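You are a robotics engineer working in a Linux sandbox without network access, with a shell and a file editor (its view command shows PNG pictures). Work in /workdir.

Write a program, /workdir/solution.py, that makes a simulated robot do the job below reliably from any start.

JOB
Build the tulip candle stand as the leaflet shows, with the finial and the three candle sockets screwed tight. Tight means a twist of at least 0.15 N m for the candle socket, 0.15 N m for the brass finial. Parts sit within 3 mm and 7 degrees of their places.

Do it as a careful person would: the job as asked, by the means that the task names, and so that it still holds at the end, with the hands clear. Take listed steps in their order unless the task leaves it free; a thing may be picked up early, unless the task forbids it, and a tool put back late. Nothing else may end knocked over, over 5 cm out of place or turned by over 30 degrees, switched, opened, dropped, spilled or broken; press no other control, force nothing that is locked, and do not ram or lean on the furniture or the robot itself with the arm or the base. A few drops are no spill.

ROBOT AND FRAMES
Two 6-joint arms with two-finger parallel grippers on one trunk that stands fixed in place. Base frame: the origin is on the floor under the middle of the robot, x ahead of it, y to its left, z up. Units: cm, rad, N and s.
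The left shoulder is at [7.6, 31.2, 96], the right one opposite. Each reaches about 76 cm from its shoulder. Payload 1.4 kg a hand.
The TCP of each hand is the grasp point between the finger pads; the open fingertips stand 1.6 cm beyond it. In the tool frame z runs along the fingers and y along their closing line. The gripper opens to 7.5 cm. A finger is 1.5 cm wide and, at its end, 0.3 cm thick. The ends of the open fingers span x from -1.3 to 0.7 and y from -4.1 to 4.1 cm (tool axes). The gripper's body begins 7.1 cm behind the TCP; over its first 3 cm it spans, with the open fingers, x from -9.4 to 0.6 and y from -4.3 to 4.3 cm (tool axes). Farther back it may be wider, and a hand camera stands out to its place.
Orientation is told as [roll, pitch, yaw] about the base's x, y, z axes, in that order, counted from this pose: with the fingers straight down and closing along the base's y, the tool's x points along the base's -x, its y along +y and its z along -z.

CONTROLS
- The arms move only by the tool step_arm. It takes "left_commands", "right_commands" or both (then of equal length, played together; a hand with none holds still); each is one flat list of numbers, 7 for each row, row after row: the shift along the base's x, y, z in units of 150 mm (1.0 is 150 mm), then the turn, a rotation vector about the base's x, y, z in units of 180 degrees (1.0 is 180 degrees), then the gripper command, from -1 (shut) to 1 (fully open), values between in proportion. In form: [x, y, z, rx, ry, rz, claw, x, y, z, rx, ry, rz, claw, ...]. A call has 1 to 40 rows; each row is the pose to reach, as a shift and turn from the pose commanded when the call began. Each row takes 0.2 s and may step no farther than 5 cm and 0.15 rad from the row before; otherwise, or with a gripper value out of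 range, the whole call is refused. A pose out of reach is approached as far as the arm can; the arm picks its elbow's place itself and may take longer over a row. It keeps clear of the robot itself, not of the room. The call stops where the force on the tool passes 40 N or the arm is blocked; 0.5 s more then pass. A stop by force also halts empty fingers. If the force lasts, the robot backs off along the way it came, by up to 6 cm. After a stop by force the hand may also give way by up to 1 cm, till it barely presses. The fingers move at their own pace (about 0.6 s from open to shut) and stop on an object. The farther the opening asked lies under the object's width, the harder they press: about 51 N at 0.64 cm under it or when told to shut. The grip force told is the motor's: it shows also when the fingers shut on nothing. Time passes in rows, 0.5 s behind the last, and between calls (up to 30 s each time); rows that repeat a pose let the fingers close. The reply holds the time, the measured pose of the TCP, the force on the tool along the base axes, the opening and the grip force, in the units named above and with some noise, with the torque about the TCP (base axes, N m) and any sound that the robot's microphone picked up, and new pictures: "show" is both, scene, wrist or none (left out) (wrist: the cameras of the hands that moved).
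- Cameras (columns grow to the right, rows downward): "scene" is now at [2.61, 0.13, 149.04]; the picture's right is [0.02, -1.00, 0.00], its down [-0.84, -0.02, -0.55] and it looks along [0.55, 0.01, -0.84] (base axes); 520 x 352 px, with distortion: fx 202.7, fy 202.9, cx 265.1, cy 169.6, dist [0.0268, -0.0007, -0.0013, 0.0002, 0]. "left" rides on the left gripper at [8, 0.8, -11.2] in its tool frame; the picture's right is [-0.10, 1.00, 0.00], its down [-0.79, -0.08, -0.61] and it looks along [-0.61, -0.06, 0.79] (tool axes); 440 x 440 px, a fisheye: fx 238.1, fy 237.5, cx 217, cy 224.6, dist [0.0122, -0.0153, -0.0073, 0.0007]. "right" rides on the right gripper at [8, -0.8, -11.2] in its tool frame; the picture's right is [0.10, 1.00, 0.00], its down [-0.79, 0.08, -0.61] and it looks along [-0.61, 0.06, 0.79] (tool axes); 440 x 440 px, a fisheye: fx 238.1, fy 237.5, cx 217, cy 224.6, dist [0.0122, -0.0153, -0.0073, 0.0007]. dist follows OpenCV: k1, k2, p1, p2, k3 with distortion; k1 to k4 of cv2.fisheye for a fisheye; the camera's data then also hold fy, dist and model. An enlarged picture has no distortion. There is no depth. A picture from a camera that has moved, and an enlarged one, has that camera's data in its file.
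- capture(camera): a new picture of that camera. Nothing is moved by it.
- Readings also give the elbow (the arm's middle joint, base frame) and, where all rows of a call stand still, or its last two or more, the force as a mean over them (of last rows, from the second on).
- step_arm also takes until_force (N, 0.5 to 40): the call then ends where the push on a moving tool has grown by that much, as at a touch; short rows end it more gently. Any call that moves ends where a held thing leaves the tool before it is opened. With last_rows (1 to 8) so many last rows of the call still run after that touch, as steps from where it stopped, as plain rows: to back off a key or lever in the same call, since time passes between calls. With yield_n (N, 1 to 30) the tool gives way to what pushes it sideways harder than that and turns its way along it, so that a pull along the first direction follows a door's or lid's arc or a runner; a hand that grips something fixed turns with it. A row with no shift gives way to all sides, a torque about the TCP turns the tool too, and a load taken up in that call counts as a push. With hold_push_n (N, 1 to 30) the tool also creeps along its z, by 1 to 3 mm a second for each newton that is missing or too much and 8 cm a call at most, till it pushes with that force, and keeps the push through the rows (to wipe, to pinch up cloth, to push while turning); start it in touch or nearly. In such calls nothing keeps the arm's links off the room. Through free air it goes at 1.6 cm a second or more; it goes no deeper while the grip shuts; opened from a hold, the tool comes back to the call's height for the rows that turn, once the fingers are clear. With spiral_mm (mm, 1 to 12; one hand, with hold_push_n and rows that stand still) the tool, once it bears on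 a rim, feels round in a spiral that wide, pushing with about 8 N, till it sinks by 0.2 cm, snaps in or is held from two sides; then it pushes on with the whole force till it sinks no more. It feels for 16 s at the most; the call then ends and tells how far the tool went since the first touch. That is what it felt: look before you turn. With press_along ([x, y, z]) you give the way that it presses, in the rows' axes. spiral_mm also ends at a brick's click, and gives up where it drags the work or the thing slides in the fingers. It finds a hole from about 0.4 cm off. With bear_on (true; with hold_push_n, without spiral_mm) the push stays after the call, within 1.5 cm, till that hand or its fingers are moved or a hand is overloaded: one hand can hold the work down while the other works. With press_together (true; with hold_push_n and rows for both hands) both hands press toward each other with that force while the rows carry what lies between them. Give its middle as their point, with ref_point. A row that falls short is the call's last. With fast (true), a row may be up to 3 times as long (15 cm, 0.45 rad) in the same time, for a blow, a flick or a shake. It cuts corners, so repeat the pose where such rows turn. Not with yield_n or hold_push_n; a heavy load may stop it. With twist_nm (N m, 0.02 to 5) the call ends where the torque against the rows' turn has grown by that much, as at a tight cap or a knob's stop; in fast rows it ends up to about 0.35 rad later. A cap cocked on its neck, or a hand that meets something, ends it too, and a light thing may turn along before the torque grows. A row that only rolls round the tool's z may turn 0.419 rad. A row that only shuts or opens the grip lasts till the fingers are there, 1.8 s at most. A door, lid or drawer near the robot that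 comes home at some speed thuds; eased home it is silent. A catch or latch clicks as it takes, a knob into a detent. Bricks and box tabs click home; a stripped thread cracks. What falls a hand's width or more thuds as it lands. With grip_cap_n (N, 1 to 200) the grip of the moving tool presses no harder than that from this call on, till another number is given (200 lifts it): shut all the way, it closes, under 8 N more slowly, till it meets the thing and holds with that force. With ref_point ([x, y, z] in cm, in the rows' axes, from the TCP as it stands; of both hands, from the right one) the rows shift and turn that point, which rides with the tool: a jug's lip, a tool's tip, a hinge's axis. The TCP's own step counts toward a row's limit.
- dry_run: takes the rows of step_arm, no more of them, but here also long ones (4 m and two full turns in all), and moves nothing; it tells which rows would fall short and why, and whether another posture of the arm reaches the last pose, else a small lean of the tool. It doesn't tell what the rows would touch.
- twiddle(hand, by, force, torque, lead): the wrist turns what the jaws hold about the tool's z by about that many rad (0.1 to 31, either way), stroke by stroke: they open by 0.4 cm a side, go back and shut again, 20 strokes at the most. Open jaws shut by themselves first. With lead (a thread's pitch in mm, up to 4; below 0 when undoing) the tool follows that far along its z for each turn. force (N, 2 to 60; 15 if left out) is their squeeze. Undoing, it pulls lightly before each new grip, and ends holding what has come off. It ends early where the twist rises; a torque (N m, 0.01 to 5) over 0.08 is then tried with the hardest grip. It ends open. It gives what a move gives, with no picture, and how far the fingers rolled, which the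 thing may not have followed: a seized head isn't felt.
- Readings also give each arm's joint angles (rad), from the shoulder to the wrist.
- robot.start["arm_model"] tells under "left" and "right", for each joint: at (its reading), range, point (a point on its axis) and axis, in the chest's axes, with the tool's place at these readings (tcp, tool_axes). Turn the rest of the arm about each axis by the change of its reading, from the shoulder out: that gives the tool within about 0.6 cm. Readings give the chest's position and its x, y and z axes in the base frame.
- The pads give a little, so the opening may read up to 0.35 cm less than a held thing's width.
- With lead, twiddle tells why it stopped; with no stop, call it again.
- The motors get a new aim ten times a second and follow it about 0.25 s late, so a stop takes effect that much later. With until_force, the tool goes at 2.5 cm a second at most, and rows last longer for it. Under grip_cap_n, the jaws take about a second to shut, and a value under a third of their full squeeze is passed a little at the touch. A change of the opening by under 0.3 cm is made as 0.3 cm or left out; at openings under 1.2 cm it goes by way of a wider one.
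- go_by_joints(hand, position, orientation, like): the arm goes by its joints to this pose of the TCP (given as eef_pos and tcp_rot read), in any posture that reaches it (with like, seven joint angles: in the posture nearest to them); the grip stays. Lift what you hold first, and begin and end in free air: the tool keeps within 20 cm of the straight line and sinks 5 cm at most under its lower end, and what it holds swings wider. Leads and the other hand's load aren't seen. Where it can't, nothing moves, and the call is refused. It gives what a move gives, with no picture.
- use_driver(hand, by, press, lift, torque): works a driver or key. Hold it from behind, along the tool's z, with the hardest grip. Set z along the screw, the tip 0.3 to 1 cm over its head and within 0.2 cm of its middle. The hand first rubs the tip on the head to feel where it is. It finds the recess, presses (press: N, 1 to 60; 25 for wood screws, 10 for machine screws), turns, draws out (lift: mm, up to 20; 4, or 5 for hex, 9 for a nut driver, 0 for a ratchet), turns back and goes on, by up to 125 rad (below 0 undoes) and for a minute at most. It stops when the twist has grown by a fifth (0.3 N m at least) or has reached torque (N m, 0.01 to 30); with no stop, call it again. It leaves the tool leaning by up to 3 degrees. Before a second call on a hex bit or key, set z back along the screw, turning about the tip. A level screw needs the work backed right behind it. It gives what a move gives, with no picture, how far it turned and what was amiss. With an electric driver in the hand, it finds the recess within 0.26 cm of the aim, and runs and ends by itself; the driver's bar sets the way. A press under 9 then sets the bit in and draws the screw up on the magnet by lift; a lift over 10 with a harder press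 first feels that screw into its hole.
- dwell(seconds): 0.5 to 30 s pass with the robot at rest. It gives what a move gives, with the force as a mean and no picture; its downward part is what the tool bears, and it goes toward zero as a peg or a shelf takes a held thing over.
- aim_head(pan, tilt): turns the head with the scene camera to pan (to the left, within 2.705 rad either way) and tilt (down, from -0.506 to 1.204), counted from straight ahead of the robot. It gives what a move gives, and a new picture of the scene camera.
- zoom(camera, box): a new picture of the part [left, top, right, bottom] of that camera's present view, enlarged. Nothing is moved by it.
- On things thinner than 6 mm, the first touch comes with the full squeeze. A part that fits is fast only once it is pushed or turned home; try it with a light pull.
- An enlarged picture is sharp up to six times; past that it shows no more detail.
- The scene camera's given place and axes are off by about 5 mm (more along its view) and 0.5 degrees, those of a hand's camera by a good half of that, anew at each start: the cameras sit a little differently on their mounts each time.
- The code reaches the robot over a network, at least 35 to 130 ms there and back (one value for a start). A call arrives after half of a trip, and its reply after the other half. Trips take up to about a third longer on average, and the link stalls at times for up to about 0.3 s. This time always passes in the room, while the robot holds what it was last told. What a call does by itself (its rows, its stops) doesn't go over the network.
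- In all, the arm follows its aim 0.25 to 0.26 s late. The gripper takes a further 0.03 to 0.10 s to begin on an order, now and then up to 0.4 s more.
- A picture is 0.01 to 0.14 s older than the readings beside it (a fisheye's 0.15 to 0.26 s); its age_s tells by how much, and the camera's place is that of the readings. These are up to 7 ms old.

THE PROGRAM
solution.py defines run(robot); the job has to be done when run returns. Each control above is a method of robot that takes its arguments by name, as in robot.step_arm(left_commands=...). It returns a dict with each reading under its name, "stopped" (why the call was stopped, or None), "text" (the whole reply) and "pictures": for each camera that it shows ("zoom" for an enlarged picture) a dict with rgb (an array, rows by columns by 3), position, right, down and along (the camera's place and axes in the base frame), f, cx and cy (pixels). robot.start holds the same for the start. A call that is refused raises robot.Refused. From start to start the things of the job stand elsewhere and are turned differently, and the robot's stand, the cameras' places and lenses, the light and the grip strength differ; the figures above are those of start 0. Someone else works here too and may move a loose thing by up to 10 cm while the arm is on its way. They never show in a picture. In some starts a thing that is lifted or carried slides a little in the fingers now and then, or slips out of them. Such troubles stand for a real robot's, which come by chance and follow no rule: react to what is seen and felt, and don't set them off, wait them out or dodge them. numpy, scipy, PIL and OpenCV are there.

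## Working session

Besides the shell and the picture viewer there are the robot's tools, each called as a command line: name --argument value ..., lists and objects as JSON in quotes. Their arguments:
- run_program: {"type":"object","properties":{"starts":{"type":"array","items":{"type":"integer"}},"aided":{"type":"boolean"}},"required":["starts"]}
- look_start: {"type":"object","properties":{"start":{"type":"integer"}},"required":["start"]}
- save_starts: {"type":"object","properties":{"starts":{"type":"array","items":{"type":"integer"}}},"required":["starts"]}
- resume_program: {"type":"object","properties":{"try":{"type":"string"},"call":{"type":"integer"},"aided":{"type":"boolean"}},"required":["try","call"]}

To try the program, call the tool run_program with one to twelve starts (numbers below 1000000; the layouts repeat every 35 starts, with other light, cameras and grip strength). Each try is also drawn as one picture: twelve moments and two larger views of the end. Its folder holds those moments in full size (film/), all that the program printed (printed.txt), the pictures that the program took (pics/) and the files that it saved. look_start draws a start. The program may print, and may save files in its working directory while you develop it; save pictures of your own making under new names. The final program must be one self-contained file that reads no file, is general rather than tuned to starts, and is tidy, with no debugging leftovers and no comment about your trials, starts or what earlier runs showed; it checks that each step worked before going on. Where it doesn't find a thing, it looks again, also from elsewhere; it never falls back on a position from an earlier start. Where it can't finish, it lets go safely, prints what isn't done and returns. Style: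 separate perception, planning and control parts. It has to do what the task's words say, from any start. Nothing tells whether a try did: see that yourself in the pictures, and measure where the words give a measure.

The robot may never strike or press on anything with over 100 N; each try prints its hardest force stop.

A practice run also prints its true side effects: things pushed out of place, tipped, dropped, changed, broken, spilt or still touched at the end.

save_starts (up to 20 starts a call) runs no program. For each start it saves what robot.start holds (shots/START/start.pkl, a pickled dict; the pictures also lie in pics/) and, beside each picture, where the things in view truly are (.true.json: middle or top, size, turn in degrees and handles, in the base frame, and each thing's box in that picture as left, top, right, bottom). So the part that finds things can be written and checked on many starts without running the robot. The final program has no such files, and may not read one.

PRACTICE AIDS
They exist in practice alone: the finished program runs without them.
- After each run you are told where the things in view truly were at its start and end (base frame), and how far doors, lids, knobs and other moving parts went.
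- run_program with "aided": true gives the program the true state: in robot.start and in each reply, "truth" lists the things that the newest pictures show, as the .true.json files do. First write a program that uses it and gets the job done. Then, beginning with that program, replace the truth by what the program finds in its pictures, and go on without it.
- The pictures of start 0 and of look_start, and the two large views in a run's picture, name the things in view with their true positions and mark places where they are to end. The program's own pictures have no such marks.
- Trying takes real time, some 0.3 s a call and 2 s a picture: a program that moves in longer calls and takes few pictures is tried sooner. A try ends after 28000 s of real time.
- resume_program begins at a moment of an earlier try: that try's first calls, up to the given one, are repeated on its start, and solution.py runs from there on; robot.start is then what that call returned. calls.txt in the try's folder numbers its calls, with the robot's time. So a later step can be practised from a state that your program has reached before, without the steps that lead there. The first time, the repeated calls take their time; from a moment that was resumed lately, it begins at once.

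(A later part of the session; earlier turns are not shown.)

```bash
cd /workdir && cat src/30_estimate.py src/35_fit.py
```

```text
# =====================================================================================
# Perception: one joint estimate of where the cameras, the hands and the parts are
# =====================================================================================

def spread(shift, lean, height=None, yaw=None):
    """Standard deviations of a pose, from centimetres and degrees."""
    return np.array([shift, shift, shift if height is None else height,
                     lean * DEG, lean * DEG, (lean if yaw is None else yaw) * DEG])


class Estimate:
    """A Gaussian over all the small corrections that the frames need."""

    def __init__(self):
        self.mean, self.cov = np.zeros(0), np.zeros((0, 0))

    def add(self, deviations):
        block = slice(len(self.mean), len(self.mean) + len(deviations))
        self.mean = np.r_[self.mean, np.zeros(len(deviations))]
        self.cov = block_diag(self.cov, np.diag(np.square(deviations)))
        return block

    def restart(self, block, deviations, rows=None):
        """Makes a block zero: a new unknown, or one that follows from the others by rows."""
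        change = np.eye(len(self.mean))
        change[block] = 0 if rows is None else rows
        self.cov = change @ self.cov @ change.T
        self.mean = self.mean.copy()
        self.mean[block] = 0
        self.loosen(block, deviations)

    def loosen(self, block, deviations):
        self.cov = self.cov.copy()
        self.cov[block, block] += np.diag(np.square(deviations))

    def save(self):
        return self.mean, self.cov

    def restore(self, saved):
        self.mean, self.cov = saved

    def correct(self, errors, rows, prior=None):
        """One Gauss-Newton step that brings weighted errors, with their slopes, to terms with a prior."""
        mean, cov = prior or self.save()
        information = rows.T @ rows
        pull = information @ (self.mean - mean) - rows.T @ errors
        cov = np.linalg.solve(np.eye(len(mean)) + cov @ information, cov)
        self.cov = (cov + cov.T) / 2
        self.mean = mean + self.cov @ pull


class Anchor:
    """A pose that is taken as given."""

    def __init__(self, estimate, at=None):
        self.estimate = estimate
        self.at = np.eye(4) if at is None else at

    def slope(self):
        return np.zeros((6, len(self.estimate.mean)))


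class Frame:
    """An uncertain pose relative to a parent; with a shape it is a body."""

    def __init__(self, parent, nominal, deviations, shape=None):
        self.estimate, self.parent, self.nominal, self.shape = parent.estimate, parent, nominal, shape
        self.block = self.estimate.add(deviations)

    @property
    def local(self):
        return nudged(self.nominal, self.estimate.mean[self.block])

    @property
    def at(self):
        return self.parent.at @ self.local

    def slope(self):
        """How the frame's twist, in the base's axes, depends on the estimate."""
        above = self.parent.at
        rows = lever(above[:3, :3] @ self.local[:3, 3]) @ self.parent.slope()
        rows[:, self.block] += both(above[:3, :3])
        return rows

    def seen_from(self, other):
        """The pose in another frame, and its slope in that frame's axes."""
        here, there = self.at, other.at
        return inv(there) @ here, both(there[:3, :3].T) @ (self.slope() - lever(here[:3, 3] - there[:3, 3]) @ other.slope())

    def doubt(self, other):
        """Standard deviations of the pose in another frame."""
        rows = self.seen_from(other)[1]
        return np.sqrt(np.maximum(np.sum(rows @ self.estimate.cov * rows, axis=1), 0))

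    def put(self, parent, nominal, deviations):
        """Forgets where the frame was."""
        self.parent, self.nominal = parent, nominal
        self.estimate.restart(self.block, deviations)

    def attach(self, parent, deviations):
        """Lets the frame ride on another parent from where it is now."""
        nominal, rows = self.seen_from(parent)
        self.parent, self.nominal = parent, nominal
        self.estimate.restart(self.block, deviations, rows)

    def loosen(self, deviations):
        self.estimate.loosen(self.block, deviations)

# =====================================================================================
# Perception: pictures, and the fit of shapes to the edges in them
# =====================================================================================

def camera_pose(data):
    return pose(data['position'], square_up(np.array([data['right'], data['down'], data['along']], float).T))


class Lens:
    """How a camera, given as a frame, maps points to pixels."""

    def __init__(self, data, camera):
        self.camera = camera
        self.size = np.array(data['rgb'].shape[1::-1])
        self.focal = np.array([data['f'], data.get('fy', data['f'])], float)
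        self.centre = np.array([data['cx'], data['cy']], float)
        self.model, self.dist = data.get('model'), data.get('dist')

    def lens(self, points):
        """Pixels of points given in the camera's axes."""
        if self.model == 'fisheye':
            off = np.maximum(np.hypot(points[:, 0], points[:, 1]), 1e-9)
            angle = np.arctan2(off, points[:, 2])
            square = np.minimum(angle, 1.2) ** 2
            gain = angle * (1 + sum(k * square ** (i + 1) for i, k in enumerate(self.dist))) / off
            return points[:, :2] * gain[:, None] * self.focal + self.centre
        flat = points[:, :2] / np.maximum(points[:, 2:], 1e-3)
        if self.model is not None:
            k1, k2, p1, p2, k3 = self.dist
            x, y = flat.T
            square = np.minimum(x * x + y * y, 4)
            flat = flat * (1 + square * (k1 + square * (k2 + square * k3)))[:, None] + np.c_[
                2 * p1 * x * y + p2 * (square + 2 * x * x), p1 * (square + 2 * y * y) + 2 * p2 * x * y]
        return flat * self.focal + self.centre

    def project(self, points):
        return self.lens(apply(inv(self.camera.at), np.atleast_2d(points)))

    def slopes(self, points):
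        """Pixels of the points, and how they move with the points (n x 2 x 3)."""
        nearby = self.project(np.vstack([points + 1e-3 * e for e in (0, X, Y, Z)])).reshape(4, -1, 2)
        return nearby[0], np.moveaxis(nearby[1:] - nearby[0], 0, 2) * 1e3

    def rays(self, pixels):
        """Directions of sight of pixels."""
        pixels = np.atleast_2d(pixels)
        flat = (pixels - self.centre) / self.focal

        def direction():
            if self.model != 'fisheye':
                return np.c_[flat, np.ones(len(flat))]
            angle = np.maximum(np.linalg.norm(flat, axis=1, keepdims=True), 1e-9)
            return np.c_[flat * np.sin(angle) / angle, np.cos(angle)]

        for _ in range(6):
            flat = flat + 0.9 * (pixels - self.lens(direction())) / self.focal
        return unit(direction() @ self.camera.at[:3, :3].T)

    def on_level(self, pixels, height):
        """Where the sight lines of pixels meet a level plane."""
        eye, rays = self.camera.at[:3, 3], self.rays(pixels)
        return eye + rays * ((height - eye[2]) / np.minimum(rays[:, 2:], -1e-3))

    def inside(self, pixels, margin=3):
        within = np.all((pixels > margin) & (pixels < self.size - 1 - margin), axis=1)
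        if self.model == 'fisheye':
            within &= np.linalg.norm((pixels - self.centre) / self.focal, axis=1) < 1.0
        return within


class Picture(Lens):
    """One picture, with the edges in it."""

    BINS = 8

    def __init__(self, data, camera):
        super().__init__(data, camera)
        self.rgb = np.ascontiguousarray(data['rgb'])
        tone = cv2.GaussianBlur(np.sqrt(self.rgb.astype(np.float32) + 12), (0, 0), 0.9)
        self.slope = [cv2.Sobel(tone, cv2.CV_32F, *order, ksize=3) / 8 for order in ((1, 0), (0, 1))]
        self.grain = max(0.02, float(np.percentile(np.sqrt(sum(g ** 2 for g in self.slope).sum(axis=2)), 30)))
        self.maps = {}

    @staticmethod
    def sample(image, pixels):
        shape = pixels.shape[:-1]
        flat = pixels.reshape(shape[0], -1, 2).astype(np.float32)
        values = cv2.remap(image, flat, None, cv2.INTER_LINEAR, borderMode=cv2.BORDER_REPLICATE)
        return values.reshape(shape + image.shape[2:])

    def salience(self, strength):
        return strength ** 2 / (strength ** 2 + (2.5 * self.grain + 0.08) ** 2)

    def edges_across(self, pixels, normals, reach, keep=5):
        """For each pixel the edges that cross its normal within reach: their offsets and their worth."""
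        steps = np.arange(-math.ceil(reach) - 1, math.ceil(reach) + 2)
        tangents = normals[:, ::-1] * (-1, 1)
        grid = (pixels[:, None, None] + steps[None, :, None, None] * normals[:, None, None]
                + np.array([-1.5, 0, 1.5])[None, None, :, None] * tangents[:, None, None])
        gx, gy = (self.sample(g, grid).mean(axis=2) for g in self.slope)
        across = np.linalg.norm(gx * normals[:, None, :1] + gy * normals[:, None, 1:], axis=2)
        along = np.linalg.norm(gx * tangents[:, None, :1] + gy * tangents[:, None, 1:], axis=2)
        before, here, after = across[:, :-2], across[:, 1:-1], across[:, 2:]
        square_on = (here ** 2 / (here ** 2 + along[:, 1:-1] ** 2 + 1e-9)) ** 5
        worth = self.salience(here) * square_on * (0.6 + 0.4 * here / (across.max(axis=1, keepdims=True) + 1e-9))
        worth = worth * ((here > before) & (here >= after))
        offsets = steps[1:-1] + np.clip(0.5 * (after - before) / np.maximum(2 * here - before - after, 1e-6), -1, 1)
        best = np.argsort(-worth, axis=1)[:, :keep]
        return np.take_along_axis(offsets, best, 1), np.take_along_axis(worth, best, 1)

    def edge_maps(self, slack):
        """For each direction, how much more edge lies within slack pixels than is usual thereabouts."""
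        if slack not in self.maps:
            gx, gy = self.slope
            xx, yy, xy = (gx * gx).sum(axis=2), (gy * gy).sum(axis=2), (gx * gy).sum(axis=2)
            size, angle = np.sqrt(xx + yy), 0.5 * np.arctan2(2 * xy, xx - yy)
            ridge = self.salience(size) * (size >= 0.8 * cv2.dilate(size, np.ones((3, 3), np.uint8)))
            maps = []
            for k in range(self.BINS):
                one = (ridge * np.cos(angle - k * math.pi / self.BINS) ** 12).astype(np.float32)
                one = cv2.dilate(one, cv2.getStructuringElement(cv2.MORPH_ELLIPSE, (2 * slack - 1,) * 2))
                one = cv2.GaussianBlur(one, (0, 0), 0.4 + 0.4 * slack)
                maps.append(one - 0.6 * cv2.blur(one, (10 * slack + 11,) * 2))
            self.maps[slack] = np.array(maps)
        return self.maps[slack]


class Sighting:
    """The edge points of one body that one picture should show."""

    def __init__(self, picture, body, blockers, most=500):
        self.picture, self.body = picture, body
        at, eye = body.at, picture.camera.at[:3, 3]
        points, tangents, outward, outline, shows, colour = body.shape.edges(apply(inv(at), eye))
        index = np.flatnonzero(shows & picture.inside(picture.project(apply(at, points))))
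        spacing = body.shape.spacing * max(1.0, len(index) / (2 * most))
        if len(index) > 2 * most:
            index = index[np.linspace(0, len(index) - 1, 2 * most).astype(int)]
        self.framed = len(index)
        lifted = apply(at, points + 0.03 * outward)
        for other in dict.fromkeys([body, *blockers]):
            back = inv(other.at)
            index = index[~other.shape.hides(apply(back, eye), apply(back, lifted[index]))]
        pixels, slope = picture.slopes(apply(at, points[index]))
        along = np.einsum('nij,nj->ni', slope, tangents[index] @ at[:3, :3].T)
        normals = unit(along)[:, ::-1] * (-1, 1)
        outward = np.einsum('nij,nj->ni', slope, outward[index] @ at[:3, :3].T)
        self.normals = normals * np.where(np.sum(normals * outward, axis=1, keepdims=True) < 0, -1, 1)
        self.points, self.pixels = points[index], pixels
        self.outline, self.colour = outline[index], colour[index]
        self.weights = np.where(self.outline, 1.0, 0.6) * np.minimum(np.linalg.norm(along, axis=1) * spacing / 3, 1)
        self.scale = float(np.median(np.linalg.norm(slope, axis=2))) if len(index) else 1.0
        self.offsets = self.worth = None

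    def __len__(self):
        return len(self.points)

    def search(self, reach):
        self.offsets, self.worth = self.picture.edges_across(self.pixels, self.normals, reach)

    def misses(self, pixels, tolerance):
        """How far the likeliest edge lies from each point, and how much it counts."""
        gaps = self.offsets - np.sum((pixels - self.pixels) * self.normals, axis=1, keepdims=True)
        likely = self.worth / (1 + (gaps / tolerance) ** 2) ** 2
        best = np.argmax(likely, axis=1)[:, None]
        return np.take_along_axis(gaps, best, 1)[:, 0], np.take_along_axis(likely, best, 1)[:, 0]

    def support(self, tolerance=2.5):
        """The share of the expected edges that the picture does show."""
        if len(self) < 6:
            return 0.0
        self.search(2 * tolerance)
        return float(np.sum(self.misses(self.pixels, tolerance)[1] * self.weights) / np.sum(self.weights))

    def motion(self):
        """Present pixels of the points, their slopes by the body's twist, and that twist's by the estimate."""
        body, camera = self.body.at, self.picture.camera.at
        points = apply(body, self.points)
        pixels, slope = self.picture.slopes(points)
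        by_twist = np.concatenate([slope, np.cross((points - body[:3, 3])[:, None], slope)], 2)
        return pixels, by_twist, self.body.slope() - lever(body[:3, 3] - camera[:3, 3]) @ self.picture.camera.slope()

    def doubt(self):
        """By how many pixels the points are uncertain."""
        _, by_twist, rows = self.motion()
        cov = rows @ self.body.estimate.cov @ rows.T
        return math.sqrt(max(0.0, np.mean(np.sum(by_twist @ cov * by_twist, axis=(1, 2)))))


class Fit:
    """Corrects the estimate until the bodies' edges lie on those in the pictures."""

    def __init__(self, estimate, pictures, bodies, blockers):
        self.estimate, self.pictures, self.bodies, self.blockers = estimate, pictures, bodies, blockers
        self.prior = estimate.save()

    def sighting(self, picture, body, most=400):
        return Sighting(picture, body, self.blockers, most)

    def undo(self):
        self.estimate.restore(self.prior)

    @staticmethod
    def condensed(errors, by_twist, rows):
        """The same least-squares term in six rows."""
        basis, triangle = np.linalg.qr(by_twist)
        return basis.T @ errors, triangle @ rows

    def step(self, terms, prior):
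        if terms:
            errors, rows = zip(*terms)
            self.estimate.correct(np.concatenate(errors), np.vstack(rows), prior)

    def refine(self, tolerances=(5, 3, 2, 1.5), views=None, prior=None):
        views = views or [(picture, body) for picture in self.pictures for body in self.bodies]
        for tolerance in tolerances:
            sightings = [s for s in (self.sighting(*view) for view in views) if len(s) >= 6]
            views = [(s.picture, s.body) for s in sightings]
            for s in sightings:
                s.search(2 * tolerance + 1)
            for _ in range(3):
                terms = []
                for s in sightings:
                    pixels, by_twist, rows = s.motion()
                    gaps, likely = s.misses(pixels, tolerance)
                    share = min(1.0, 100 / np.sum(s.weights))
                    noise = math.hypot(0.5 * tolerance, s.body.shape.error * s.scale)
                    weight = np.sqrt(likely * s.weights * share) / noise
                    across = np.einsum('ni,nij->nj', s.normals, by_twist)
                    terms.append(self.condensed(-gaps * weight, across * weight[:, None], rows))
                self.step(terms, prior or self.prior)
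        return self

    def slide(self, picture, bodies, reach, turns=(0.0,), scales=(1.0,)):
        """Finds where in the picture, within reach pixels, the bodies' edges fit best, and moves them there."""
        sightings = [s for s in (self.sighting(picture, body, 200) for body in bodies) if len(s) >= 6]
        if not sightings:
            return self
        pixels = np.vstack([s.pixels for s in sightings])
        normals = np.vstack([s.normals for s in sightings])
        weights = np.concatenate([s.weights for s in sightings])
        middle, best = pixels.mean(axis=0), (-np.inf, None)
        slack = 2 if np.ptp(pixels, axis=0).max() < 220 else 3
        span = int(reach) // slack * slack
        margin = span + 40
        maps = np.pad(picture.edge_maps(slack), ((0, 0), (margin, margin), (margin, margin)))
        steps = np.arange(-span, span + 1, slack)
        nearness = 1 - 0.15 * np.add.outer(steps ** 2, steps ** 2) / max(span, 1) ** 2
        for turn in turns:
            bins = np.round((np.arctan2(normals[:, 1], normals[:, 0]) + turn) / math.pi * picture.BINS).astype(int)
            for scale in scales:
                matrix = scale * rot(Z * turn)[:2, :2]
                moved = np.clip(np.round((pixels - middle) @ matrix.T + middle), -39, picture.size + 38)
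                total = 0
                for (x, y), k, weight in zip(moved.astype(int) + margin, bins % picture.BINS, weights):
                    total = total + weight * maps[k, y - span:y + span + 1:slack, x - span:x + span + 1:slack]
                total = total * nearness
                row, column = np.unravel_index(np.argmax(total), total.shape)
                if total[row, column] > best[0]:
                    best = total[row, column], (matrix, np.array([steps[column], steps[row]]))
        matrix, shift = best[1]
        before = self.estimate.save()
        for _ in range(3):
            terms = []
            for s in sightings:
                now, by_twist, rows = s.motion()
                weight = math.sqrt(3 / len(pixels)) / slack
                errors = now - ((s.pixels - middle) @ matrix.T + middle + shift)
                terms.append(self.condensed(errors.ravel() * weight, by_twist.reshape(-1, 6) * weight, rows))
            self.step(terms, before)
        return self

    def run(self):
        """Finds body after body in each picture, then fits them all together."""
        for picture in self.pictures:
            for body in self.bodies:
                sighting = self.sighting(picture, body, 150)
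                doubt = sighting.doubt() if len(sighting) >= 12 else 0
                if doubt > 2:
                    size = np.sqrt(np.mean(np.sum((sighting.pixels - sighting.pixels.mean(axis=0)) ** 2, axis=1)))
                    warp = min(0.03, 0.5 * doubt / size)
                    wide = doubt > 10
                    self.slide(picture, [body], min(3 * doubt + 4, 150), (0, -warp, warp) if wide else (0.0,),
                               (1, 1 - 1.5 * warp, 1 + 1.5 * warp) if wide else (1.0,))
                    self.refine((5, 3), [(picture, body)], self.estimate.save())
        return self.refine()

    def retry(self, body, twists):
        """Fits again from other starting poses of a body, and keeps what the pictures bear out best."""
        best = self.support(body)[0] + 0.03, self.estimate.save()
        views = [(picture, body) for picture in self.pictures]
        mean, cov = self.estimate.save()
        for twist in twists:
            start = mean.copy()
            start[body.block] = self.prior[0][body.block] + twist
            wide = cov.copy()
            wide[body.block, body.block] += self.prior[1][body.block, body.block]
            self.estimate.restore((start, wide))
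            self.refine((8, 5, 3), views, (start, wide))
            if self.support(body)[0] > best[0] - 0.05:
                self.refine((3, 2, 1.5))
                best = max(best, (self.support(body)[0], self.estimate.save()), key=lambda option: option[0])
        self.estimate.restore(best[1])
        return self

    def support(self, body):
        """The share of a body's expected edges that the pictures show, and how many points that rests on."""
        sightings = [self.sighting(picture, body) for picture in self.pictures]
        count = sum(len(s) for s in sightings)
        return sum(s.support() * len(s) for s in sightings) / max(count, 1), count
```

```bash
cd /workdir && cat src/40_eyes.py src/50_arm.py
```

```text
# =====================================================================================
# Perception: looking at the parts
# =====================================================================================

LOOSE = spread(0.15, 0.2, 0.03, 1.0)


class Part(Frame):
    """A part of the stand. Its parent is the table, the hand that holds it or the part that it sits on."""

    def __init__(self, kind, parent, nominal, deviations):
        super().__init__(parent, nominal, deviations, kind.shape)
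        self.kind = kind
        self.holder = None

    @property
    def middle(self):
        return apply(self.at, self.kind.middle)

    def pivots(self, angles):
        """Twists that swing the held part between the pads."""
        grip = self.local[:3, :3] @ self.kind.grip_point
        return [np.r_[grip - rot(Y * angle) @ grip, Y * angle] for angle in angles]

    def allow_slip(self, shift, swing):
        """Lets the held part have slid along the pads and swung between them."""
        twist = self.pivots([1e-3])[0] * 1e3 * swing
        self.loosen(np.r_[shift, 0.01, shift, np.array([0.3, 0.1, 0.3]) * DEG])
        self.estimate.cov[self.block, self.block] += np.outer(twist, twist)

    def centre_in_hand(self):
        """Takes into account that the pads hold the gripped axis midway between them and along their faces."""
        for _ in range(2):
            local = self.local
            reach, axis = local[:3, :3] @ self.kind.grip_point, local[:3, 2]
            rows = np.zeros((2, len(self.estimate.mean)))
            rows[0, self.block] = lever(reach)[1] / 0.025
            rows[1, self.block] = np.r_[0, 0, 0, np.cross(axis, Y)] / (0.7 * DEG)
            self.estimate.correct(np.array([(local[1, 3] + reach[1]) / 0.025, axis[1] / (0.7 * DEG)]), rows)


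class Seat:
    """Where a part belongs on another part, and how far above that it begins to enter."""

    def __init__(self, parent, local, entry):
        self.parent, self.local, self.entry = parent, local, entry

    @property
    def at(self):
        return self.parent.at @ self.local

    def miss(self, part):
        """The twist by which a part is off this seat, in the seat's axes; a round part has no turn to be off by."""
        relative = inv(self.at) @ part.at
        turn = relative[:3, :3] if part.kind is BRANCH else turn_between(Z, relative[:3, 2])
        return np.r_[relative[:3, 3], rotvec(turn)]


class Eyes:
    """The cameras, and what has been seen with them."""

    def __init__(self, robot, estimate, arms):
        self.robot, self.estimate, self.arms = robot, estimate, arms
        self.table = Frame(Anchor(estimate), upright((0, 0, 74.0)), spread(0, 0.02, 0.3, 0))
        self.lens = robot.start['pictures']['scene']
        self.camera = Frame(Anchor(estimate, camera_pose(self.lens)), np.eye(4), spread(0.4, 0.5, 0.7))
        self.parts = []

    def zoom(self, arm, centre, radius):
        """An enlarged picture round a point, by an arm's camera or, with None, by the head's."""
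        owner = arm or self
        whole = Lens(owner.lens, owner.camera)
        pixel = whole.project(centre)[0]
        half = max(radius * whole.focal[0] / np.linalg.norm(centre - owner.camera.at[:3, 3]), whole.size[1] / 12)
        half = np.minimum(half * whole.size / whole.size[1], whole.size / 2)
        pixel = np.clip(pixel, half, whole.size - half)
        box = [int(round(v)) for v in (*(pixel - half), *(pixel + half))]
        reply = self.robot.zoom(camera=arm.side if arm else 'scene', box=box)
        return Picture(reply['pictures']['zoom'], owner.camera)

    def whole(self, arm):
        name = arm.side if arm else 'scene'
        return Picture(self.robot.capture(camera=name)['pictures'][name], (arm or self).camera)

    def fit(self, pictures, bodies):
        return Fit(self.estimate, pictures, bodies, [*self.arms, *self.parts]).run()

# =====================================================================================
# Control: the arms
# =====================================================================================

FINGERS_DOWN = np.diag([-1.0, 1.0, -1.0])


def pointing(azimuth, tilt):
    """Tool axes with the closing line level and the fingers tilted from straight down toward an azimuth."""
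    return rot(Z * azimuth) @ rot(-Y * tilt) @ FINGERS_DOWN


def eased(count):
    t = np.arange(1, count + 1) / count
    return t * t * (3 - 2 * t)


def line(start, goal, stride=1.5):
    """Tool poses, one a row, along a straight way that begins and ends gently."""
    twist = difference(goal, start)
    count = math.ceil(1.5 * max(np.linalg.norm(twist[:3]) / stride, np.linalg.norm(twist[3:]) / 0.08) + 0.5)
    return [nudged(start, share * twist) for share in eased(count)]


class Trouble(Exception):
    """A step did not go as it should."""


class Stopped(Trouble):
    """The robot cut a move short."""


class Chain:
    """The six joints of an arm."""

    USED = [0, 1, 3, 4, 5, 6]
    STRAIGHTEST_ELBOW = 0.45

    def __init__(self, model, chest):
        self.rest = np.array(model['at'], float)[self.USED]
        self.limits = np.array(model['range'], float)[self.USED]
        self.limits[2, 0] = self.STRAIGHTEST_ELBOW
        self.points = apply(chest, np.array(model['point'])[self.USED])
        self.axes = unit(np.array(model['axis'])[self.USED] @ chest[:3, :3].T)
        self.tool = chest @ pose(model['tcp'], square_up(np.array(model['tool_axes'], float).T))
        self.base = self.points[0]

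    def forward(self, joints):
        """The tool's pose, its slope by the joints, and a point on each joint's axis."""
        turn, shift = np.eye(3), np.zeros(3)
        axes, points = np.zeros((2, 6, 3))
        for i, angle in enumerate(joints - self.rest):
            axes[i], points[i] = turn @ self.axes[i], turn @ self.points[i] + shift
            turn = turn @ rot(self.axes[i] * angle)
            shift = points[i] - turn @ self.points[i]
        tool = pose(shift, turn) @ self.tool
        return tool, np.vstack([np.cross(axes, tool[:3, 3] - points).T, axes.T]), points

    def inverse(self, goal, joints=None):
        """Joint angles that put the tool at the goal, or None."""
        if joints is None:
            bearing = azimuth_of(goal[:3, 3] - self.base)
            turn = wrap(azimuth_of(goal[:3, 1]) - math.pi / 2 - bearing)
            mirror = -np.sign(self.axes[0, 2])
            joints = np.array([-mirror * bearing, 0.4, 1.6, 0.6, math.pi / 2, 0.8 * mirror * turn])
        for _ in range(25):
            tool, slope, _ = self.forward(joints)
            error = difference(goal, tool)
            if np.abs(error[:3]).max() < 2e-3 and np.abs(error[3:]).max() < 1e-4:
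                return wrap(joints)
            step = np.linalg.lstsq(slope, error, rcond=1e-6)[0]
            joints = joints + step * min(1.0, 0.5 / np.abs(step).max())
            joints[2] = max(joints[2], 0.33)
        return None

    def room(self, joints):
        """How far the joint nearest to a limit is from it."""
        if joints is None:
            return -1.0
        return float(min(np.min(joints - self.limits[:, 0]), np.min(self.limits[:, 1] - joints)))


class Play:
    """Learns by how much each joint stays behind its aim: a bias, and friction against the way it goes."""

    GROWTH_WITH_REACH = np.array([0, 0.00026, 0, 0, 0, 0])

    def __init__(self, chain):
        self.chain = chain
        self.value = np.c_[[0, -0.002, -0.001, 0, 0, 0], [0.0045, 0.004, 0.0085, 0.008, 0.0075, 0.007]]
        self.cov = np.tile(np.diag([0.004, 0.0025]) ** 2, (6, 1, 1))

    def lag(self, way, joints):
        reach = np.linalg.norm((self.chain.forward(joints)[0][:3, 3] - self.chain.base)[:2])
        return self.value[:, 0] + way * (self.value[:, 1] + self.GROWTH_WITH_REACH * reach)

    def drift(self, amount):
        self.cov[:, 0, 0] += amount ** 2
        self.cov[:, 1, 1] += (0.3 * amount) ** 2

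    def learn(self, way, surprise, moved):
        for i in np.flatnonzero(moved):
            row = np.array([1, way[i]])
            gain = self.cov[i] @ row / (row @ self.cov[i] @ row + 0.002 ** 2)
            self.value[i] += gain * np.clip(surprise[i], -0.02, 0.02)
            self.cov[i] -= np.outer(gain, row @ self.cov[i])


class Arm:
    """One arm. As a frame it is the tool where it truly is: the joints' readings plus estimated offsets."""

    OFFSETS = np.array([0.016, 0.016, 0.016, 0.032, 0.032, 0.032])
    BACKLASH = np.array([0.0022, 0.0008, 0.0003, 0.0003, 0.0006, 0.0008])
    STIFFNESS = np.array([80.0, 80.0, 80.0, 10.0, 10.0, 10.0])

    def __init__(self, robot, side, estimate):
        self.robot, self.side, self.estimate = robot, side, estimate
        self.sign = 1 if side == 'left' else -1
        start = robot.start
        self.chain = Chain(start['arm_model'][side], pose(start['chest position'], square_up(np.array(start['chest axes']).T)))
        self.block = estimate.add(self.OFFSETS)
        self.play = Play(self.chain)
        self.way, self.lash = np.zeros(6), np.zeros(6)
        self.joints, self.cached, self.shapes = None, (None, None), {}
        self.read(start)
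        self.aim = self.joints
        self.opening, self.squeeze = FULL_OPENING, None
        self.held, self.lead = None, np.zeros(6)
        self.lens = start['pictures'][side]
        self.camera = Frame(self, inv(self.reading) @ camera_pose(self.lens), spread(0.28, 0.35))

    def read(self, reply):
        """Takes in the readings of a reply."""
        side = self.side
        joints = np.array(reply[side + '_joint angles'], float)[Chain.USED]
        if self.joints is not None:
            travel = np.abs(joints - self.joints)
            self.lash = np.clip(self.lash + (joints - self.joints) / 0.003, -1, 1)
            backlash = 0.0004 * np.minimum(travel / 0.01, 1) + 0.00015
            wander = (0.0015 * np.sqrt(travel) + 0.004 * min(np.linalg.norm(travel), 2.0)) * (1, 1, 1, 1.5, 1.5, 1.5)
            self.estimate.loosen(self.block, np.hypot(backlash, wander))
        self.joints = joints
        self.reading = pose(reply[side + '_eef_pos'], Rotation.from_euler('xyz', reply[side + '_tcp_rot']).as_matrix() @ FINGERS_DOWN)
        self.trim = inv(self.chain.forward(joints)[0]) @ self.reading
        self.force = np.array(reply.get(side + '_mean force', reply[side + '_force']), float)
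        self.torque = np.array(reply[side + '_wrist_torque'], float)
        self.width = reply[side + '_grip_width']
        self.cached = (None, None)

    @property
    def offsets(self):
        return self.estimate.mean[self.block]

    def posture(self):
        if self.cached[0] is not self.estimate.mean:
            self.cached = self.estimate.mean, self.chain.forward(self.joints + self.offsets - self.BACKLASH * self.lash)
        return self.cached[1]

    @property
    def at(self):
        return self.posture()[0] @ self.trim

    def slope(self):
        rows = np.zeros((6, len(self.estimate.mean)))
        rows[:, self.block] = self.posture()[1]
        return rows

    @property
    def shape(self):
        width = round(self.width, 2)
        if width not in self.shapes:
            self.shapes = {width: gripper_shape(width)}
        return self.shapes[width]

    def solve(self, goal, near=None):
        """The joint readings at which the tool truly is at the goal, or None."""
        joints = self.chain.inverse(goal @ inv(self.trim), None if near is None else near + self.offsets)
        return None if joints is None else joints - self.offsets

    def tool_at(self, joints):
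        return self.chain.forward(joints + self.offsets)[0] @ self.trim

    def give(self, joints, force, torque=(0, 0, 0)):
        """By how much the aims must lead the joints for the tool to exert a force and a torque."""
        return self.chain.forward(joints)[1].T @ np.r_[np.asarray(force) / 100, torque] / self.STIFFNESS

    def track(self, path):
        """The joint readings along a path of tool poses."""
        joints, track = self.joints, []
        for goal in path:
            joints = self.solve(goal, joints)
            if self.chain.room(joints) < 0.025:
                raise Trouble('the %s arm does not reach' % self.side)
            track.append(joints)
        return track

    def aims_for(self, track, push):
        """Aims that make the joints follow a track in spite of friction and backlash while the tool exerts a push."""
        reached, way, aims = self.joints - self.BACKLASH * self.lash, self.way.copy(), []
        aim = self.aim - self.lead
        for count, joints in enumerate(track, 1):
            moves = np.abs(joints - reached) > np.where(np.sign(joints - reached) == way, 0.0003, 0.0008)
            way = np.where(moves, np.sign(joints - reached), way)
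            reached = np.where(moves, joints, reached)
            aim = np.where(moves, joints + self.BACKLASH * way + self.play.lag(way, joints), aim)
            lead = self.lead + (self.give(joints, push) - self.lead) * min(1.0, count / min(len(track), 4))
            aims.append(aim + lead)
        return aims, way, lead

    def send(self, aims, openings=None, **options):
        """Plays joint aims as rows of step_arm; tells why it was stopped, if it was."""
        openings = [self.opening] * len(aims) if openings is None else openings
        rows, last = [], self.aim
        for aim, opening in zip(aims, openings):
            step = difference(self.chain.forward(aim)[0], self.chain.forward(last)[0])
            parts = math.ceil(max(np.linalg.norm(step[:3]) / 4.6, np.linalg.norm(step[3:]) / 0.14, 0.5))
            rows += [(last + (aim - last) * (k + 1) / parts, opening) for k in range(parts)]
            last = aim
        for first in range(0, len(rows), 40):
            origin, commands = self.chain.forward(self.aim)[0], []
            for aim, opening in rows[first:first + 40]:
                step = difference(self.chain.forward(aim)[0], origin)
                commands += [*(step[:3] / 15), *(step[3:] / math.pi), 2 * opening / FULL_OPENING - 1]
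            reply = self.robot.step_arm(**{self.side + '_commands': [float(c) for c in commands]}, **options)
            self.read(reply)
            self.aim, self.opening = aim, opening
            if reply['stopped']:
                self.aim, self.lead = self.joints, np.zeros(6)
                return reply['stopped']
        return None

    def play_aims(self, aims, openings=None, **options):
        stopped = self.send(aims + aims[-1:], openings and openings + openings[-1:], **options)
        if stopped:
            raise Stopped('the %s arm was %s' % (self.side, stopped))

    def follow(self, track, push=None, openings=None, **options):
        """Moves along a track of joint readings: in touch, with a push in newtons, or else in free air."""
        before = self.joints
        aims, self.way, self.lead = self.aims_for(track, self.bearing_force if push is None else push)
        self.play_aims(aims, openings, **options)
        self.play.drift(0.0005 + 0.004 * min(1.0, np.abs(self.joints - before).max()))
        if push is None:
            surprise = self.aim - self.joints - self.lead - self.play.lag(self.way, self.joints)
            if np.abs(surprise).max() > 0.05:
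                self.aim = self.aim - surprise
            else:
                self.play.learn(self.way, surprise, (self.joints - before) * self.way > 0.004)

    @property
    def bearing_force(self):
        return Z * (self.held.kind.weight if self.held else 0.0)

    def move(self, goal, stride=1.5, push=None, **options):
        self.follow(self.track(line(self.at, goal, stride)), push, **options)

    def settle(self, goal, point, weights, tolerance, tries=6):
        """Creeps to a nearby goal with the joints that promise the least weighted error at a point of the tool."""
        for attempt in range(tries + 1):
            carry = weights[:, None] * lever(self.at[:3, :3] @ point)
            error, slope = carry @ difference(goal, self.at), carry @ self.posture()[1]
            if np.linalg.norm(error) < tolerance or attempt == tries:
                print('     settled in', attempt, np.linalg.norm(error) * 10, error * 10)
                return np.linalg.norm(error) < tolerance
            lag, bias = self.aim - self.joints - self.lead, self.play.lag(0, self.joints)
            friction, options = self.play.lag(1, self.joints) - bias, []
            for count in (1, 2, 3, 4):
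                for used in map(list, combinations(range(6), count)):
                    step = np.zeros(6)
                    step[used] = np.linalg.solve(slope[:, used].T @ slope[:, used] + 4 * np.eye(count), slope[:, used].T @ error)
                    slack = np.maximum(0.75 * friction - np.sign(step) * (lag - bias), 0)
                    scatter = np.abs(np.sign(step)) * (0.001 + 0.08 * slack)
                    cost = np.sum((slope @ step - error) ** 2) + np.sum((slope * scatter) ** 2)
                    options.append((cost, step, slack))
            _, step, slack = min(options, key=lambda option: option[0])
            self.way = np.where(step != 0, np.sign(step), self.way)
            self.play_aims([self.aim + step + np.sign(step) * slack])

    def strain(self):
        """The force (N) and torque (N m) that the tool exerts, as told by how far the joints stay behind their aims."""
        slope = self.chain.forward(self.joints)[1]
        torques = self.STIFFNESS * (self.aim - self.joints - self.play.lag(self.way, self.joints))
        return np.linalg.solve(slope.T, torques) * (100, 100, 100, 1, 1, 1)

    def grip(self, opening, squeeze=None):
        """Opens or shuts the fingers where the hand is."""
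        options = {} if squeeze in (None, self.squeeze) else {'grip_cap_n': squeeze}
        self.squeeze = squeeze or self.squeeze
        opening = min(opening, FULL_OPENING)
        return self.send([self.aim] * 2, [opening] * 2, **options)

    def park_at(self, goal):
        """Goes to a pose in free air by the robot's own joint motion, which also tells the aim exactly."""
        joints = self.chain.inverse(goal)
        angles = Rotation.from_matrix(goal[:3, :3] @ FINGERS_DOWN).as_euler('xyz')
        self.read(self.robot.go_by_joints(hand=self.side, position=[float(v) for v in goal[:3, 3]],
                                          orientation=[float(v) for v in angles],
                                          like=[float(v) for v in np.insert(joints, 2, 0)]))
        self.aim, self.way, self.lead = joints, np.sign(joints - self.joints), np.zeros(6)
```

```bash
cd /workdir && cat src/60_plan.py dev.py
```

```text
# =====================================================================================
# Planning: grasps, viewpoints and ways through free air
# =====================================================================================

def grasp(kind, at, azimuth, tilt):
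    """The tool's pose that grips a part standing at a pose."""
    axes = turn_between(Z, at[:3, 2]) @ pointing(azimuth, tilt)
    ahead = np.cross(axes[:, 1], at[:3, 2])
    tip = apply(at, (kind.grip_at, 0, kind.tip_height)) - (0.56 * math.cos(tilt) - 0.4 * math.sin(tilt)) * ahead
    return pose(tip - axes @ FINGER_TIP, axes)


def hand_balls(opening):
    """Balls (x, y, z, radius) in the tool's axes that stand for the fingers, the gripper, the camera and the wrist."""
    balls = []
    for side in (1, -1):
        sections = (FINGER_SECTIONS + (0, opening / 2, 0)) * (1, side, 1)
        for near, far in zip(sections[:-1], sections[1:]):
            for share in (0, 0.33, 0.67):
                corners = near + share * (far - near)
                balls += [(*point, 0.05) for point in (*corners, (corners[0] + corners[1]) / 2, (corners[2] + corners[3]) / 2)]
    balls += [(x, y, -9, 2.2) for x in (-7.6, -4.4, -1.2) for y in (-4, 0, 4)]
    balls += [(-4.4, 0, z, 3.4) for z in (-13, -17, -21, -25)]
    balls += [(8.5, 0, -12, 2.3), (5, 0, -12.5, 1.3), (2, 0, -12.5, 1.3)]
    return np.array(balls)


def part_balls(kind):
    """Balls in the part's axes that stand for its underside and flanks."""
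    return np.array([(x + radius * math.cos(a), y + radius * math.sin(a), z, 0.05) for x, y, radius, low, high in kind.bulk
                     for a in np.arange(8) * math.pi / 4 for z in (low, high)])


def placed(balls, at):
    return np.c_[apply(at, balls[:, :3]), balls[:, 3]]


def arm_balls(arm, joints):
    """Balls that stand for a whole arm in a posture."""
    tool, _, points = arm.chain.forward(joints + arm.offsets)
    forearm = [(*(points[2] + share * (points[3] - points[2])), 4.5) for share in np.linspace(0, 1, 5)]
    return np.vstack([placed(hand_balls(arm.opening), tool), forearm])


class Obstacles:
    """Parts as upright cylinders, and other things as balls."""

    def __init__(self, bodies, balls=None, floor=-np.inf):
        rows = [np.c_[apply(at, np.c_[kind.bulk[:, :2], kind.bulk[:, 3:].mean(axis=1)]), kind.bulk[:, 2],
                      (kind.bulk[:, 4] - kind.bulk[:, 3]) / 2] for kind, at in bodies]
        self.cylinders = np.vstack(rows) if rows else np.array([[0, 0, -1e3, 0, 0]])
        self.balls, self.floor = balls, floor

    def clearance(self, balls):
        offset = balls[:, None, :3] - self.cylinders[:, :3]
        out = np.hypot(offset[..., 0], offset[..., 1]) - self.cylinders[:, 3]
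        up = np.abs(offset[..., 2]) - self.cylinders[:, 4]
        gaps = np.hypot(np.maximum(out, 0), np.maximum(up, 0)) + np.minimum(np.maximum(out, up), 0)
        least = np.min(np.minimum(gaps.min(axis=1), balls[:, 2] - self.floor) - balls[:, 3])
        if self.balls is not None:
            apart = np.linalg.norm(balls[:, None, :3] - self.balls[:, :3], axis=2) - balls[:, 3:] - self.balls[:, 3]
            least = min(least, apart.min() - 1.5)
        return float(least)


class Planner:
    """Chooses poses and ways from what the eyes know."""

    def __init__(self, eyes, arms):
        self.eyes, self.arms = eyes, arms

    def other(self, arm):
        return self.arms[1] if arm is self.arms[0] else self.arms[0]

    def obstacles(self, without=(), arm=None, floor=-np.inf):
        """The parts but those named and, for an arm, the other arm."""
        bodies = [(part.kind, part.at) for part in self.eyes.parts if part not in without]
        other = None if arm is None else self.other(arm)
        return Obstacles(bodies, other and arm_balls(other, other.joints), self.eyes.table.at[2, 3] + floor)

    def route(self, arm, goal):
        """A track of joint readings from where the arm is up, across and down to a goal."""
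        start, end = arm.at, arm.solve(goal)
        if arm.chain.room(end) < 0.03:
            raise Trouble('the %s arm does not reach' % arm.side)
        balls = hand_balls(max(arm.opening, arm.width))
        if arm.held:
            balls = np.vstack([balls, placed(part_balls(arm.held.kind), arm.held.local)])
        room = self.obstacles([arm.held], arm, floor=1.5)
        floor = min(start[2, 3], goal[2, 3])
        best = None
        for back in (0, 5, 10, 15):
            for height in floor + np.array([0, 2, 4, 6, 8, 10, 12, 15, 18, 21, 24, 27]):
                vias = [self.raised(arm, at, height, back) for at in (start, goal)]
                first, last = arm.solve(vias[0], arm.joints), arm.solve(vias[1], end)
                if min(arm.chain.room(first), arm.chain.room(last)) < 0.05:
                    break
                across = [arm.tool_at(first + share * (last - first)) for share in np.linspace(0, 1, 14)]
                gap = min(room.clearance(placed(balls, at)) for at in across)
                for at, via in zip((start, goal), vias):
                    there = room.clearance(placed(balls, at))
                    for share in (0.25, 0.5, 0.75):
                        on_way = room.clearance(placed(balls, between(at, via, share)))
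                        gap = min(gap, on_way if on_way < min(there, 2.0) - 0.3 else np.inf)
                if best is None or gap > best[0] + 0.2:
                    best = gap, vias, first, last
                if gap >= 2.5:
                    break
            if best and best[0] >= 2.5:
                break
        if best is None or best[0] < 0.6:
            raise Trouble('the %s arm has no free way' % arm.side)
        _, vias, first, last = best
        track = arm.track(line(start, vias[0], 2.5)) if np.abs(difference(vias[0], start)).max() > 0.1 else []
        way = np.linalg.norm(vias[1][:3, 3] - vias[0][:3, 3])
        count = math.ceil(1.5 * max(way / 3.5, np.abs(last - first).max() / 0.12) + 0.5)
        track += [first + share * (last - first) for share in eased(count)]
        if np.abs(difference(vias[1], goal)).max() > 0.1:
            track += [arm.solve(at, last) for at in line(vias[1], goal, 2.0)]
        return track

    @staticmethod
    def raised(arm, at, height, back):
        """The pose lifted to a height and, where that is far up, drawn back toward the arm's base."""
        lift = max(0.0, height - at[2, 3])
        return shifted(at, lift * Z - back * unit((at[:3, 3] - arm.chain.base) * (1, 1, 0)))

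    @staticmethod
    def bearing(arm, point):
        return azimuth_of(point - arm.chain.base)

    def ease(self, arm, poses, opening, room):
        """How comfortable a set of tool poses is: 1 at best, under 0 when out of reach or in the way of something."""
        balls, joints, worst = hand_balls(opening), None, 1.0
        for at in poses:
            joints = arm.solve(at, joints)
            worst = min(worst, (arm.chain.room(joints) - 0.08) / 0.3)
            if worst < 0:
                return worst
            worst = min(worst, (room.clearance(placed(balls, at)) - 0.1) / 1.0)
        return worst

    def watching(self, arm, point, away_from):
        """A pose from which an idle arm's camera sees a point from the side, across the line of the working camera."""
        room, options = self.obstacles(arm=arm, floor=2.0), []
        sight = point - away_from
        for turn in np.arange(-60, 61, 15) * DEG:
            azimuth = self.bearing(arm, point) + turn
            for distance, rise, tilt in ((24, 4, 45), (24, 8, 40), (28, 4, 45), (28, 10, 40), (32, 12, 40)):
                axes = pointing(azimuth, tilt * DEG)
                eye = point - distance * heading(azimuth) + rise * Z
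                at = pose(eye - axes @ arm.camera.nominal[:3, 3], axes)
                joints = arm.solve(at)
                if arm.chain.room(joints) < 0.15:
                    continue
                gap = room.clearance(arm_balls(arm, joints))
                across = abs(math.sin(azimuth - azimuth_of(sight)))
                options.append((min(gap, 3.5) + 3 * across - 0.08 * distance - 0.05 * rise - 0.2 * abs(turn), gap, at))
        options = [option for option in options if option[1] > 2.0]
        return max(options, key=lambda option: option[0])[2] if options else None

    def choose_hold(self, arm, part, seat, tilts):
        """The tilt, and the azimuths at the part and at its seat, with which an arm best takes it there."""
        kind, room = part.kind, self.obstacles([part], floor=TRAY_FLOOR - 0.7)
        opening, best = kind.opening, (-np.inf,)

        def options(at, heights, tilt, azimuths):
            bearing = self.bearing(arm, apply(at, (kind.grip_at, 0, 0)))
            scores = []
            for azimuth in azimuths:
                turn, tool = wrap(azimuth - bearing), grasp(kind, at, azimuth, tilt)
                ease = self.ease(arm, [shifted(tool, h * Z) for h in heights], opening, room) if abs(turn) < 1.75 else -1
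                scores.append(ease - 0.2 * turn ** 2 if ease > 0 else -np.inf)
            return np.array(scores)

        azimuths = np.arange(-180, 180, 10) * DEG
        turn = azimuth_of(seat.at[:3, 0]) - azimuth_of(part.at[:3, 0])
        for rank, tilt in enumerate(tilts):
            here = options(part.at, (0, 4), tilt, azimuths)
            there = options(seat.at, (0, seat.entry + 2), tilt, azimuths + turn)
            if kind is BRANCH:
                first = second = np.argmax(here + there)
            else:
                first, second = np.argmax(here), np.argmax(there)
            score = here[first] + there[second] - 0.1 * rank
            if score > best[0]:
                best = score, tilt, azimuths[first], azimuths[second] + turn
        return best

    def site_cost(self, centres, yaws):
        """How awkward the cups are to reach when the foot stands at these places."""
        turns = yaws[:, None] + np.arange(3) * THIRD
        cups = centres[:, None] + (POCKET_RADIUS + CUP_REACH) * np.stack([np.cos(turns), np.sin(turns)], axis=2)
        cost = 0
        for arm, easy in zip(self.arms, (48, 42)):
            reach = np.linalg.norm(cups - arm.chain.base[:2], axis=2)
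            cost = cost + np.maximum(reach.max(axis=1) - easy, 0) ** 2 + np.maximum(29 - reach.min(axis=1), 0) ** 2
        return cost

    def choose_tow(self, foot, room_at):
        """The arm, and the foot's poses on the way, that bring it to a better place; None if it is good enough.

        Lifted a little by the end of a bracket, the foot swivels on its far edge and slides along that bracket.
        """
        centre, yaw = foot.at[:2, 3], azimuth_of(foot.at[:3, 0])
        now = self.site_cost(centre[None], np.array([yaw]))[0]
        margin = min(FOOT_RADIUS + 1.5, room_at(centre[None])[0] - 0.2)
        grid = np.meshgrid(yaw + np.arange(3) * THIRD, np.arange(-70, 71, 7) * DEG, np.arange(0, 24), np.arange(-49, 50, 7) * DEG)
        start, first, distance, second = (axis.ravel() for axis in grid)

        def place(index, shares):
            along = lambda angle: np.stack([np.cos(angle), np.sin(angle)], axis=-1)
            angle = start[index] + shares[0] * first[index]
            heel = centre - FOOT_HEEL * along(start[index]) + shares[1] * distance[index, None] * along(angle)
            angle = angle + shares[2] * second[index]
            return heel + FOOT_HEEL * along(angle), angle

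        stages = [np.clip(t - np.arange(3), 0, 1) for t in np.linspace(0, 3, 19)]
        cost = self.site_cost(*place(slice(None), (1, 1, 1))) + 4 * (first ** 2 + second ** 2) + 0.1 * distance
        for shares in stages:
            cost[room_at(place(slice(None), shares)[0]) < margin] = np.inf
        cost[np.cos(start) > 0.3] = np.inf
        level = foot.at[2, 3]
        room = self.obstacles([foot])
        for index in np.argsort(cost)[:400]:
            if cost[index] > 0.7 * now - 8:
                break
            poses = [upright((*xy, level), angle) for xy, angle in (place(index, shares) for shares in stages)]
            for arm in sorted(self.arms, key=lambda arm: -heading(start[index]) @ unit(arm.chain.base - foot.at[:3, 3])):
                for tilt in (35 * DEG, 45 * DEG, 55 * DEG):
                    tools = [grasp(FOOT, at, azimuth_of(at[:3, 0]) + math.pi, tilt) for at in poses]
                    if self.ease(arm, [shifted(tools[0], 4 * Z), *tools[::3], shifted(tools[-1], 4 * Z)], FOOT.opening, room) > 0.3:
                        return arm, tilt, poses
        return None

    def choose_stroke(self, arm, part, at, tilts):
        """The tilt and the two azimuths between which an arm can best turn a screw part clockwise."""
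        kind, room, best = part.kind, self.obstacles([part]), (-np.inf,)
        turns = np.arange(90, -91, -10) * DEG
        bearing = self.bearing(arm, at[:3, 3])
        for tilt in tilts:
            tools = [grasp(kind, at, bearing + turn, tilt) for turn in turns]
            free = [self.ease(arm, [tool, shifted(tool, 1.2 * Z)], kind.opening, room) > 0.1 for tool in tools]
            first = 0
            for last, good in enumerate(free):
                first = first if good else last + 1
                if last > first and turns[first] - turns[last] - tilt > best[0]:
                    best = turns[first] - turns[last] - tilt, tilt, bearing + turns[first], bearing + turns[last]
        return best[1:]

# ---------------------------------------------------------------- development hooks
import pickle, time, os, traceback, sys
from PIL import Image
np.set_printoptions(precision=2, suppress=True, linewidth=200)
MM = np.array([10, 10, 10, 1 / DEG, 1 / DEG, 1 / DEG])
REC = []; SHOT = [0]; TAG = ['']
class Recorder:
    def __init__(s, robot):
        s.r = robot; s.start = robot.start; s.Refused = robot.Refused; s.n = 0; s.last = robot.start; s.truth = {}
        s.f = open('rec.pkl', 'wb'); pickle.dump(('start', {}, robot.start), s.f)
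    def __getattr__(s, name):
        def call(**kw):
            r = getattr(s.r, name)(**kw); s.n += 1; s.last = r
            pickle.dump((name, kw, r), s.f); s.f.flush()
            if r.get('stopped'): print('   [call %d stopped: %s]' % (s.n, r['stopped']))
            return r
        return call
def overlay(fit, pic, scale=1.0):
    im = cv2.resize(pic.rgb, None, fx=scale, fy=scale, interpolation=cv2.INTER_CUBIC)
    for b in fit.bodies:
        s = fit.sighting(pic, b, 300)
        col = (0, 255, 255) if isinstance(b, Arm) else (255, 0, 255) if isinstance(b.parent, Arm) else (0, 255, 0)
        for u in s.pixels:
            cv2.circle(im, tuple(int(round(16 * x)) for x in (u + 0.5) * scale - 0.5), 14, col, -1, cv2.LINE_AA, 4)
    return im[::-1, ::-1] if pic.camera.at[2, 1] > 0 else im
def name_of(b): return b.side if isinstance(b, Arm) else b.kind.name.split()[-1] if hasattr(b, 'kind') else 'holder'
_run = Eyes.fit
def report(fit, t0=None):
    SHOT[0] += 1; text = []; now = fit.estimate.save(); cam = fit.pictures[0].camera
    fit.estimate.restore(fit.prior); before = [inv(cam.at) @ b.at for b in fit.bodies]; fit.estimate.restore(now)
    for b, p in zip(fit.bodies, before):
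        sups = [(lambda s: '%.2f/%d' % (s.support(), len(s)))(fit.sighting(pic, b)) for pic in fit.pictures]
        if any(not x.endswith('/0') for x in sups):
            text.append('%s %s d%.1f' % (name_of(b), ','.join(sups), 10 * np.linalg.norm((inv(cam.at) @ b.at)[:3, 3] - p[:3, 3])))
    print('  #%d %s: %s' % (SHOT[0], TAG[0], '; '.join(text)))
    ims = [np.ascontiguousarray(overlay(fit, p)) for p in fit.pictures]
    h = max(i.shape[0] for i in ims)
    im = np.hstack([np.pad(i, ((0, h - i.shape[0]), (0, 0), (0, 0))) for i in ims])
    cv2.putText(im, '%d %s' % (SHOT[0], TAG[0]), (4, 18), 0, 0.6, (255, 255, 0), 2)
    Image.fromarray(im).save('f%03d.jpg' % SHOT[0], quality=88)
    return fit
Eyes.fit = lambda *a, **k: report(_run(*a, **k))
_retry = Fit.retry
def retry_logged(fit, *a, **k):
    TAG[0] += ' retry'; return report(_retry(fit, *a, **k))
Fit.retry = retry_logged
def things(reply):
    t = reply.get('truth', [])
    return t
def truth_parts(robot, eyes):
    T = things(robot.start); out = {}
    def add(kind, xy, z, yaw):
        p = Part(kind, eyes.table, upright((xy[0], xy[1], z), yaw), spread(0.3, 0.2, 0.03, 1.5)); eyes.parts.append(p); out.setdefault(kind, []).append(p); return p
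    for t in sorted(T, key=lambda t: t['centre'][0]):
        n, c, yaw = t['name'], np.array(t['centre']), t['yaw'] * DEG
        if 'foot' in n: add(FOOT, c, 0, yaw + math.pi / 2)
        elif 'branch' in n: add(BRANCH, c - 3.46 * heading(yaw), 0.6, yaw)
        else:
            kind = {'pan': PAN, 'candle': CANDLE, 'glass': GLASS, 'disc': DISC, 'socket': SOCKET, 'finial': FINIAL}.get(n.split()[-1])
            if kind: add(kind, c, 0.6, 0)
    if FINIAL not in out:
        c = out[CANDLE]; add(FINIAL, out[DISC][0].at[:3, 3] - (c[1].at[:3, 3] - c[0].at[:3, 3]), 0.6, 0)
    if len(out[SOCKET]) == 2: add(SOCKET, 2 * out[SOCKET][1].at[:3, 3] - out[SOCKET][0].at[:3, 3], 0.6, 0)
    return out
class _P(pickle.Pickler):
    def persistent_id(s, o):
        if isinstance(o, Recorder): return 'robot'
        if isinstance(o, (type, Kind, Shape)):
            for k, v in globals().items():
                if v is o and k not in ('o',): return 'g:' + k if not (isinstance(o, type) and o.__module__ != __name__) else None
            if isinstance(o, Shape):
                for k, v in globals().items():
                    if isinstance(v, Kind) and v.shape is o: return 's:' + k
        return None
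def checkpoint(job, name):
    with open('ck_%s.pkl' % name, 'wb') as f: _P(f).dump((job, SHOT[0], job.robot.n, job.robot.last['clock'] if 'clock' in job.robot.last else 0))
    print('== checkpoint %s at call %d' % (name, job.robot.n))
def restore(robot, path):
    class U(pickle.Unpickler):
        def persistent_load(s, p):
            return robot if p == 'robot' else globals()[p[2:]] if p[0] == 'g' else globals()[p[2:]].shape
    job, SHOT[0], robot.n, _ = U(open(path, 'rb')).load()
    return job
def truth_of(robot, name, r=None):
    r = r or robot.capture(camera='scene'); print('  truth', [(t['centre'], t['yaw'], t['tilt']) for t in things(r) if name in t['name']])
```

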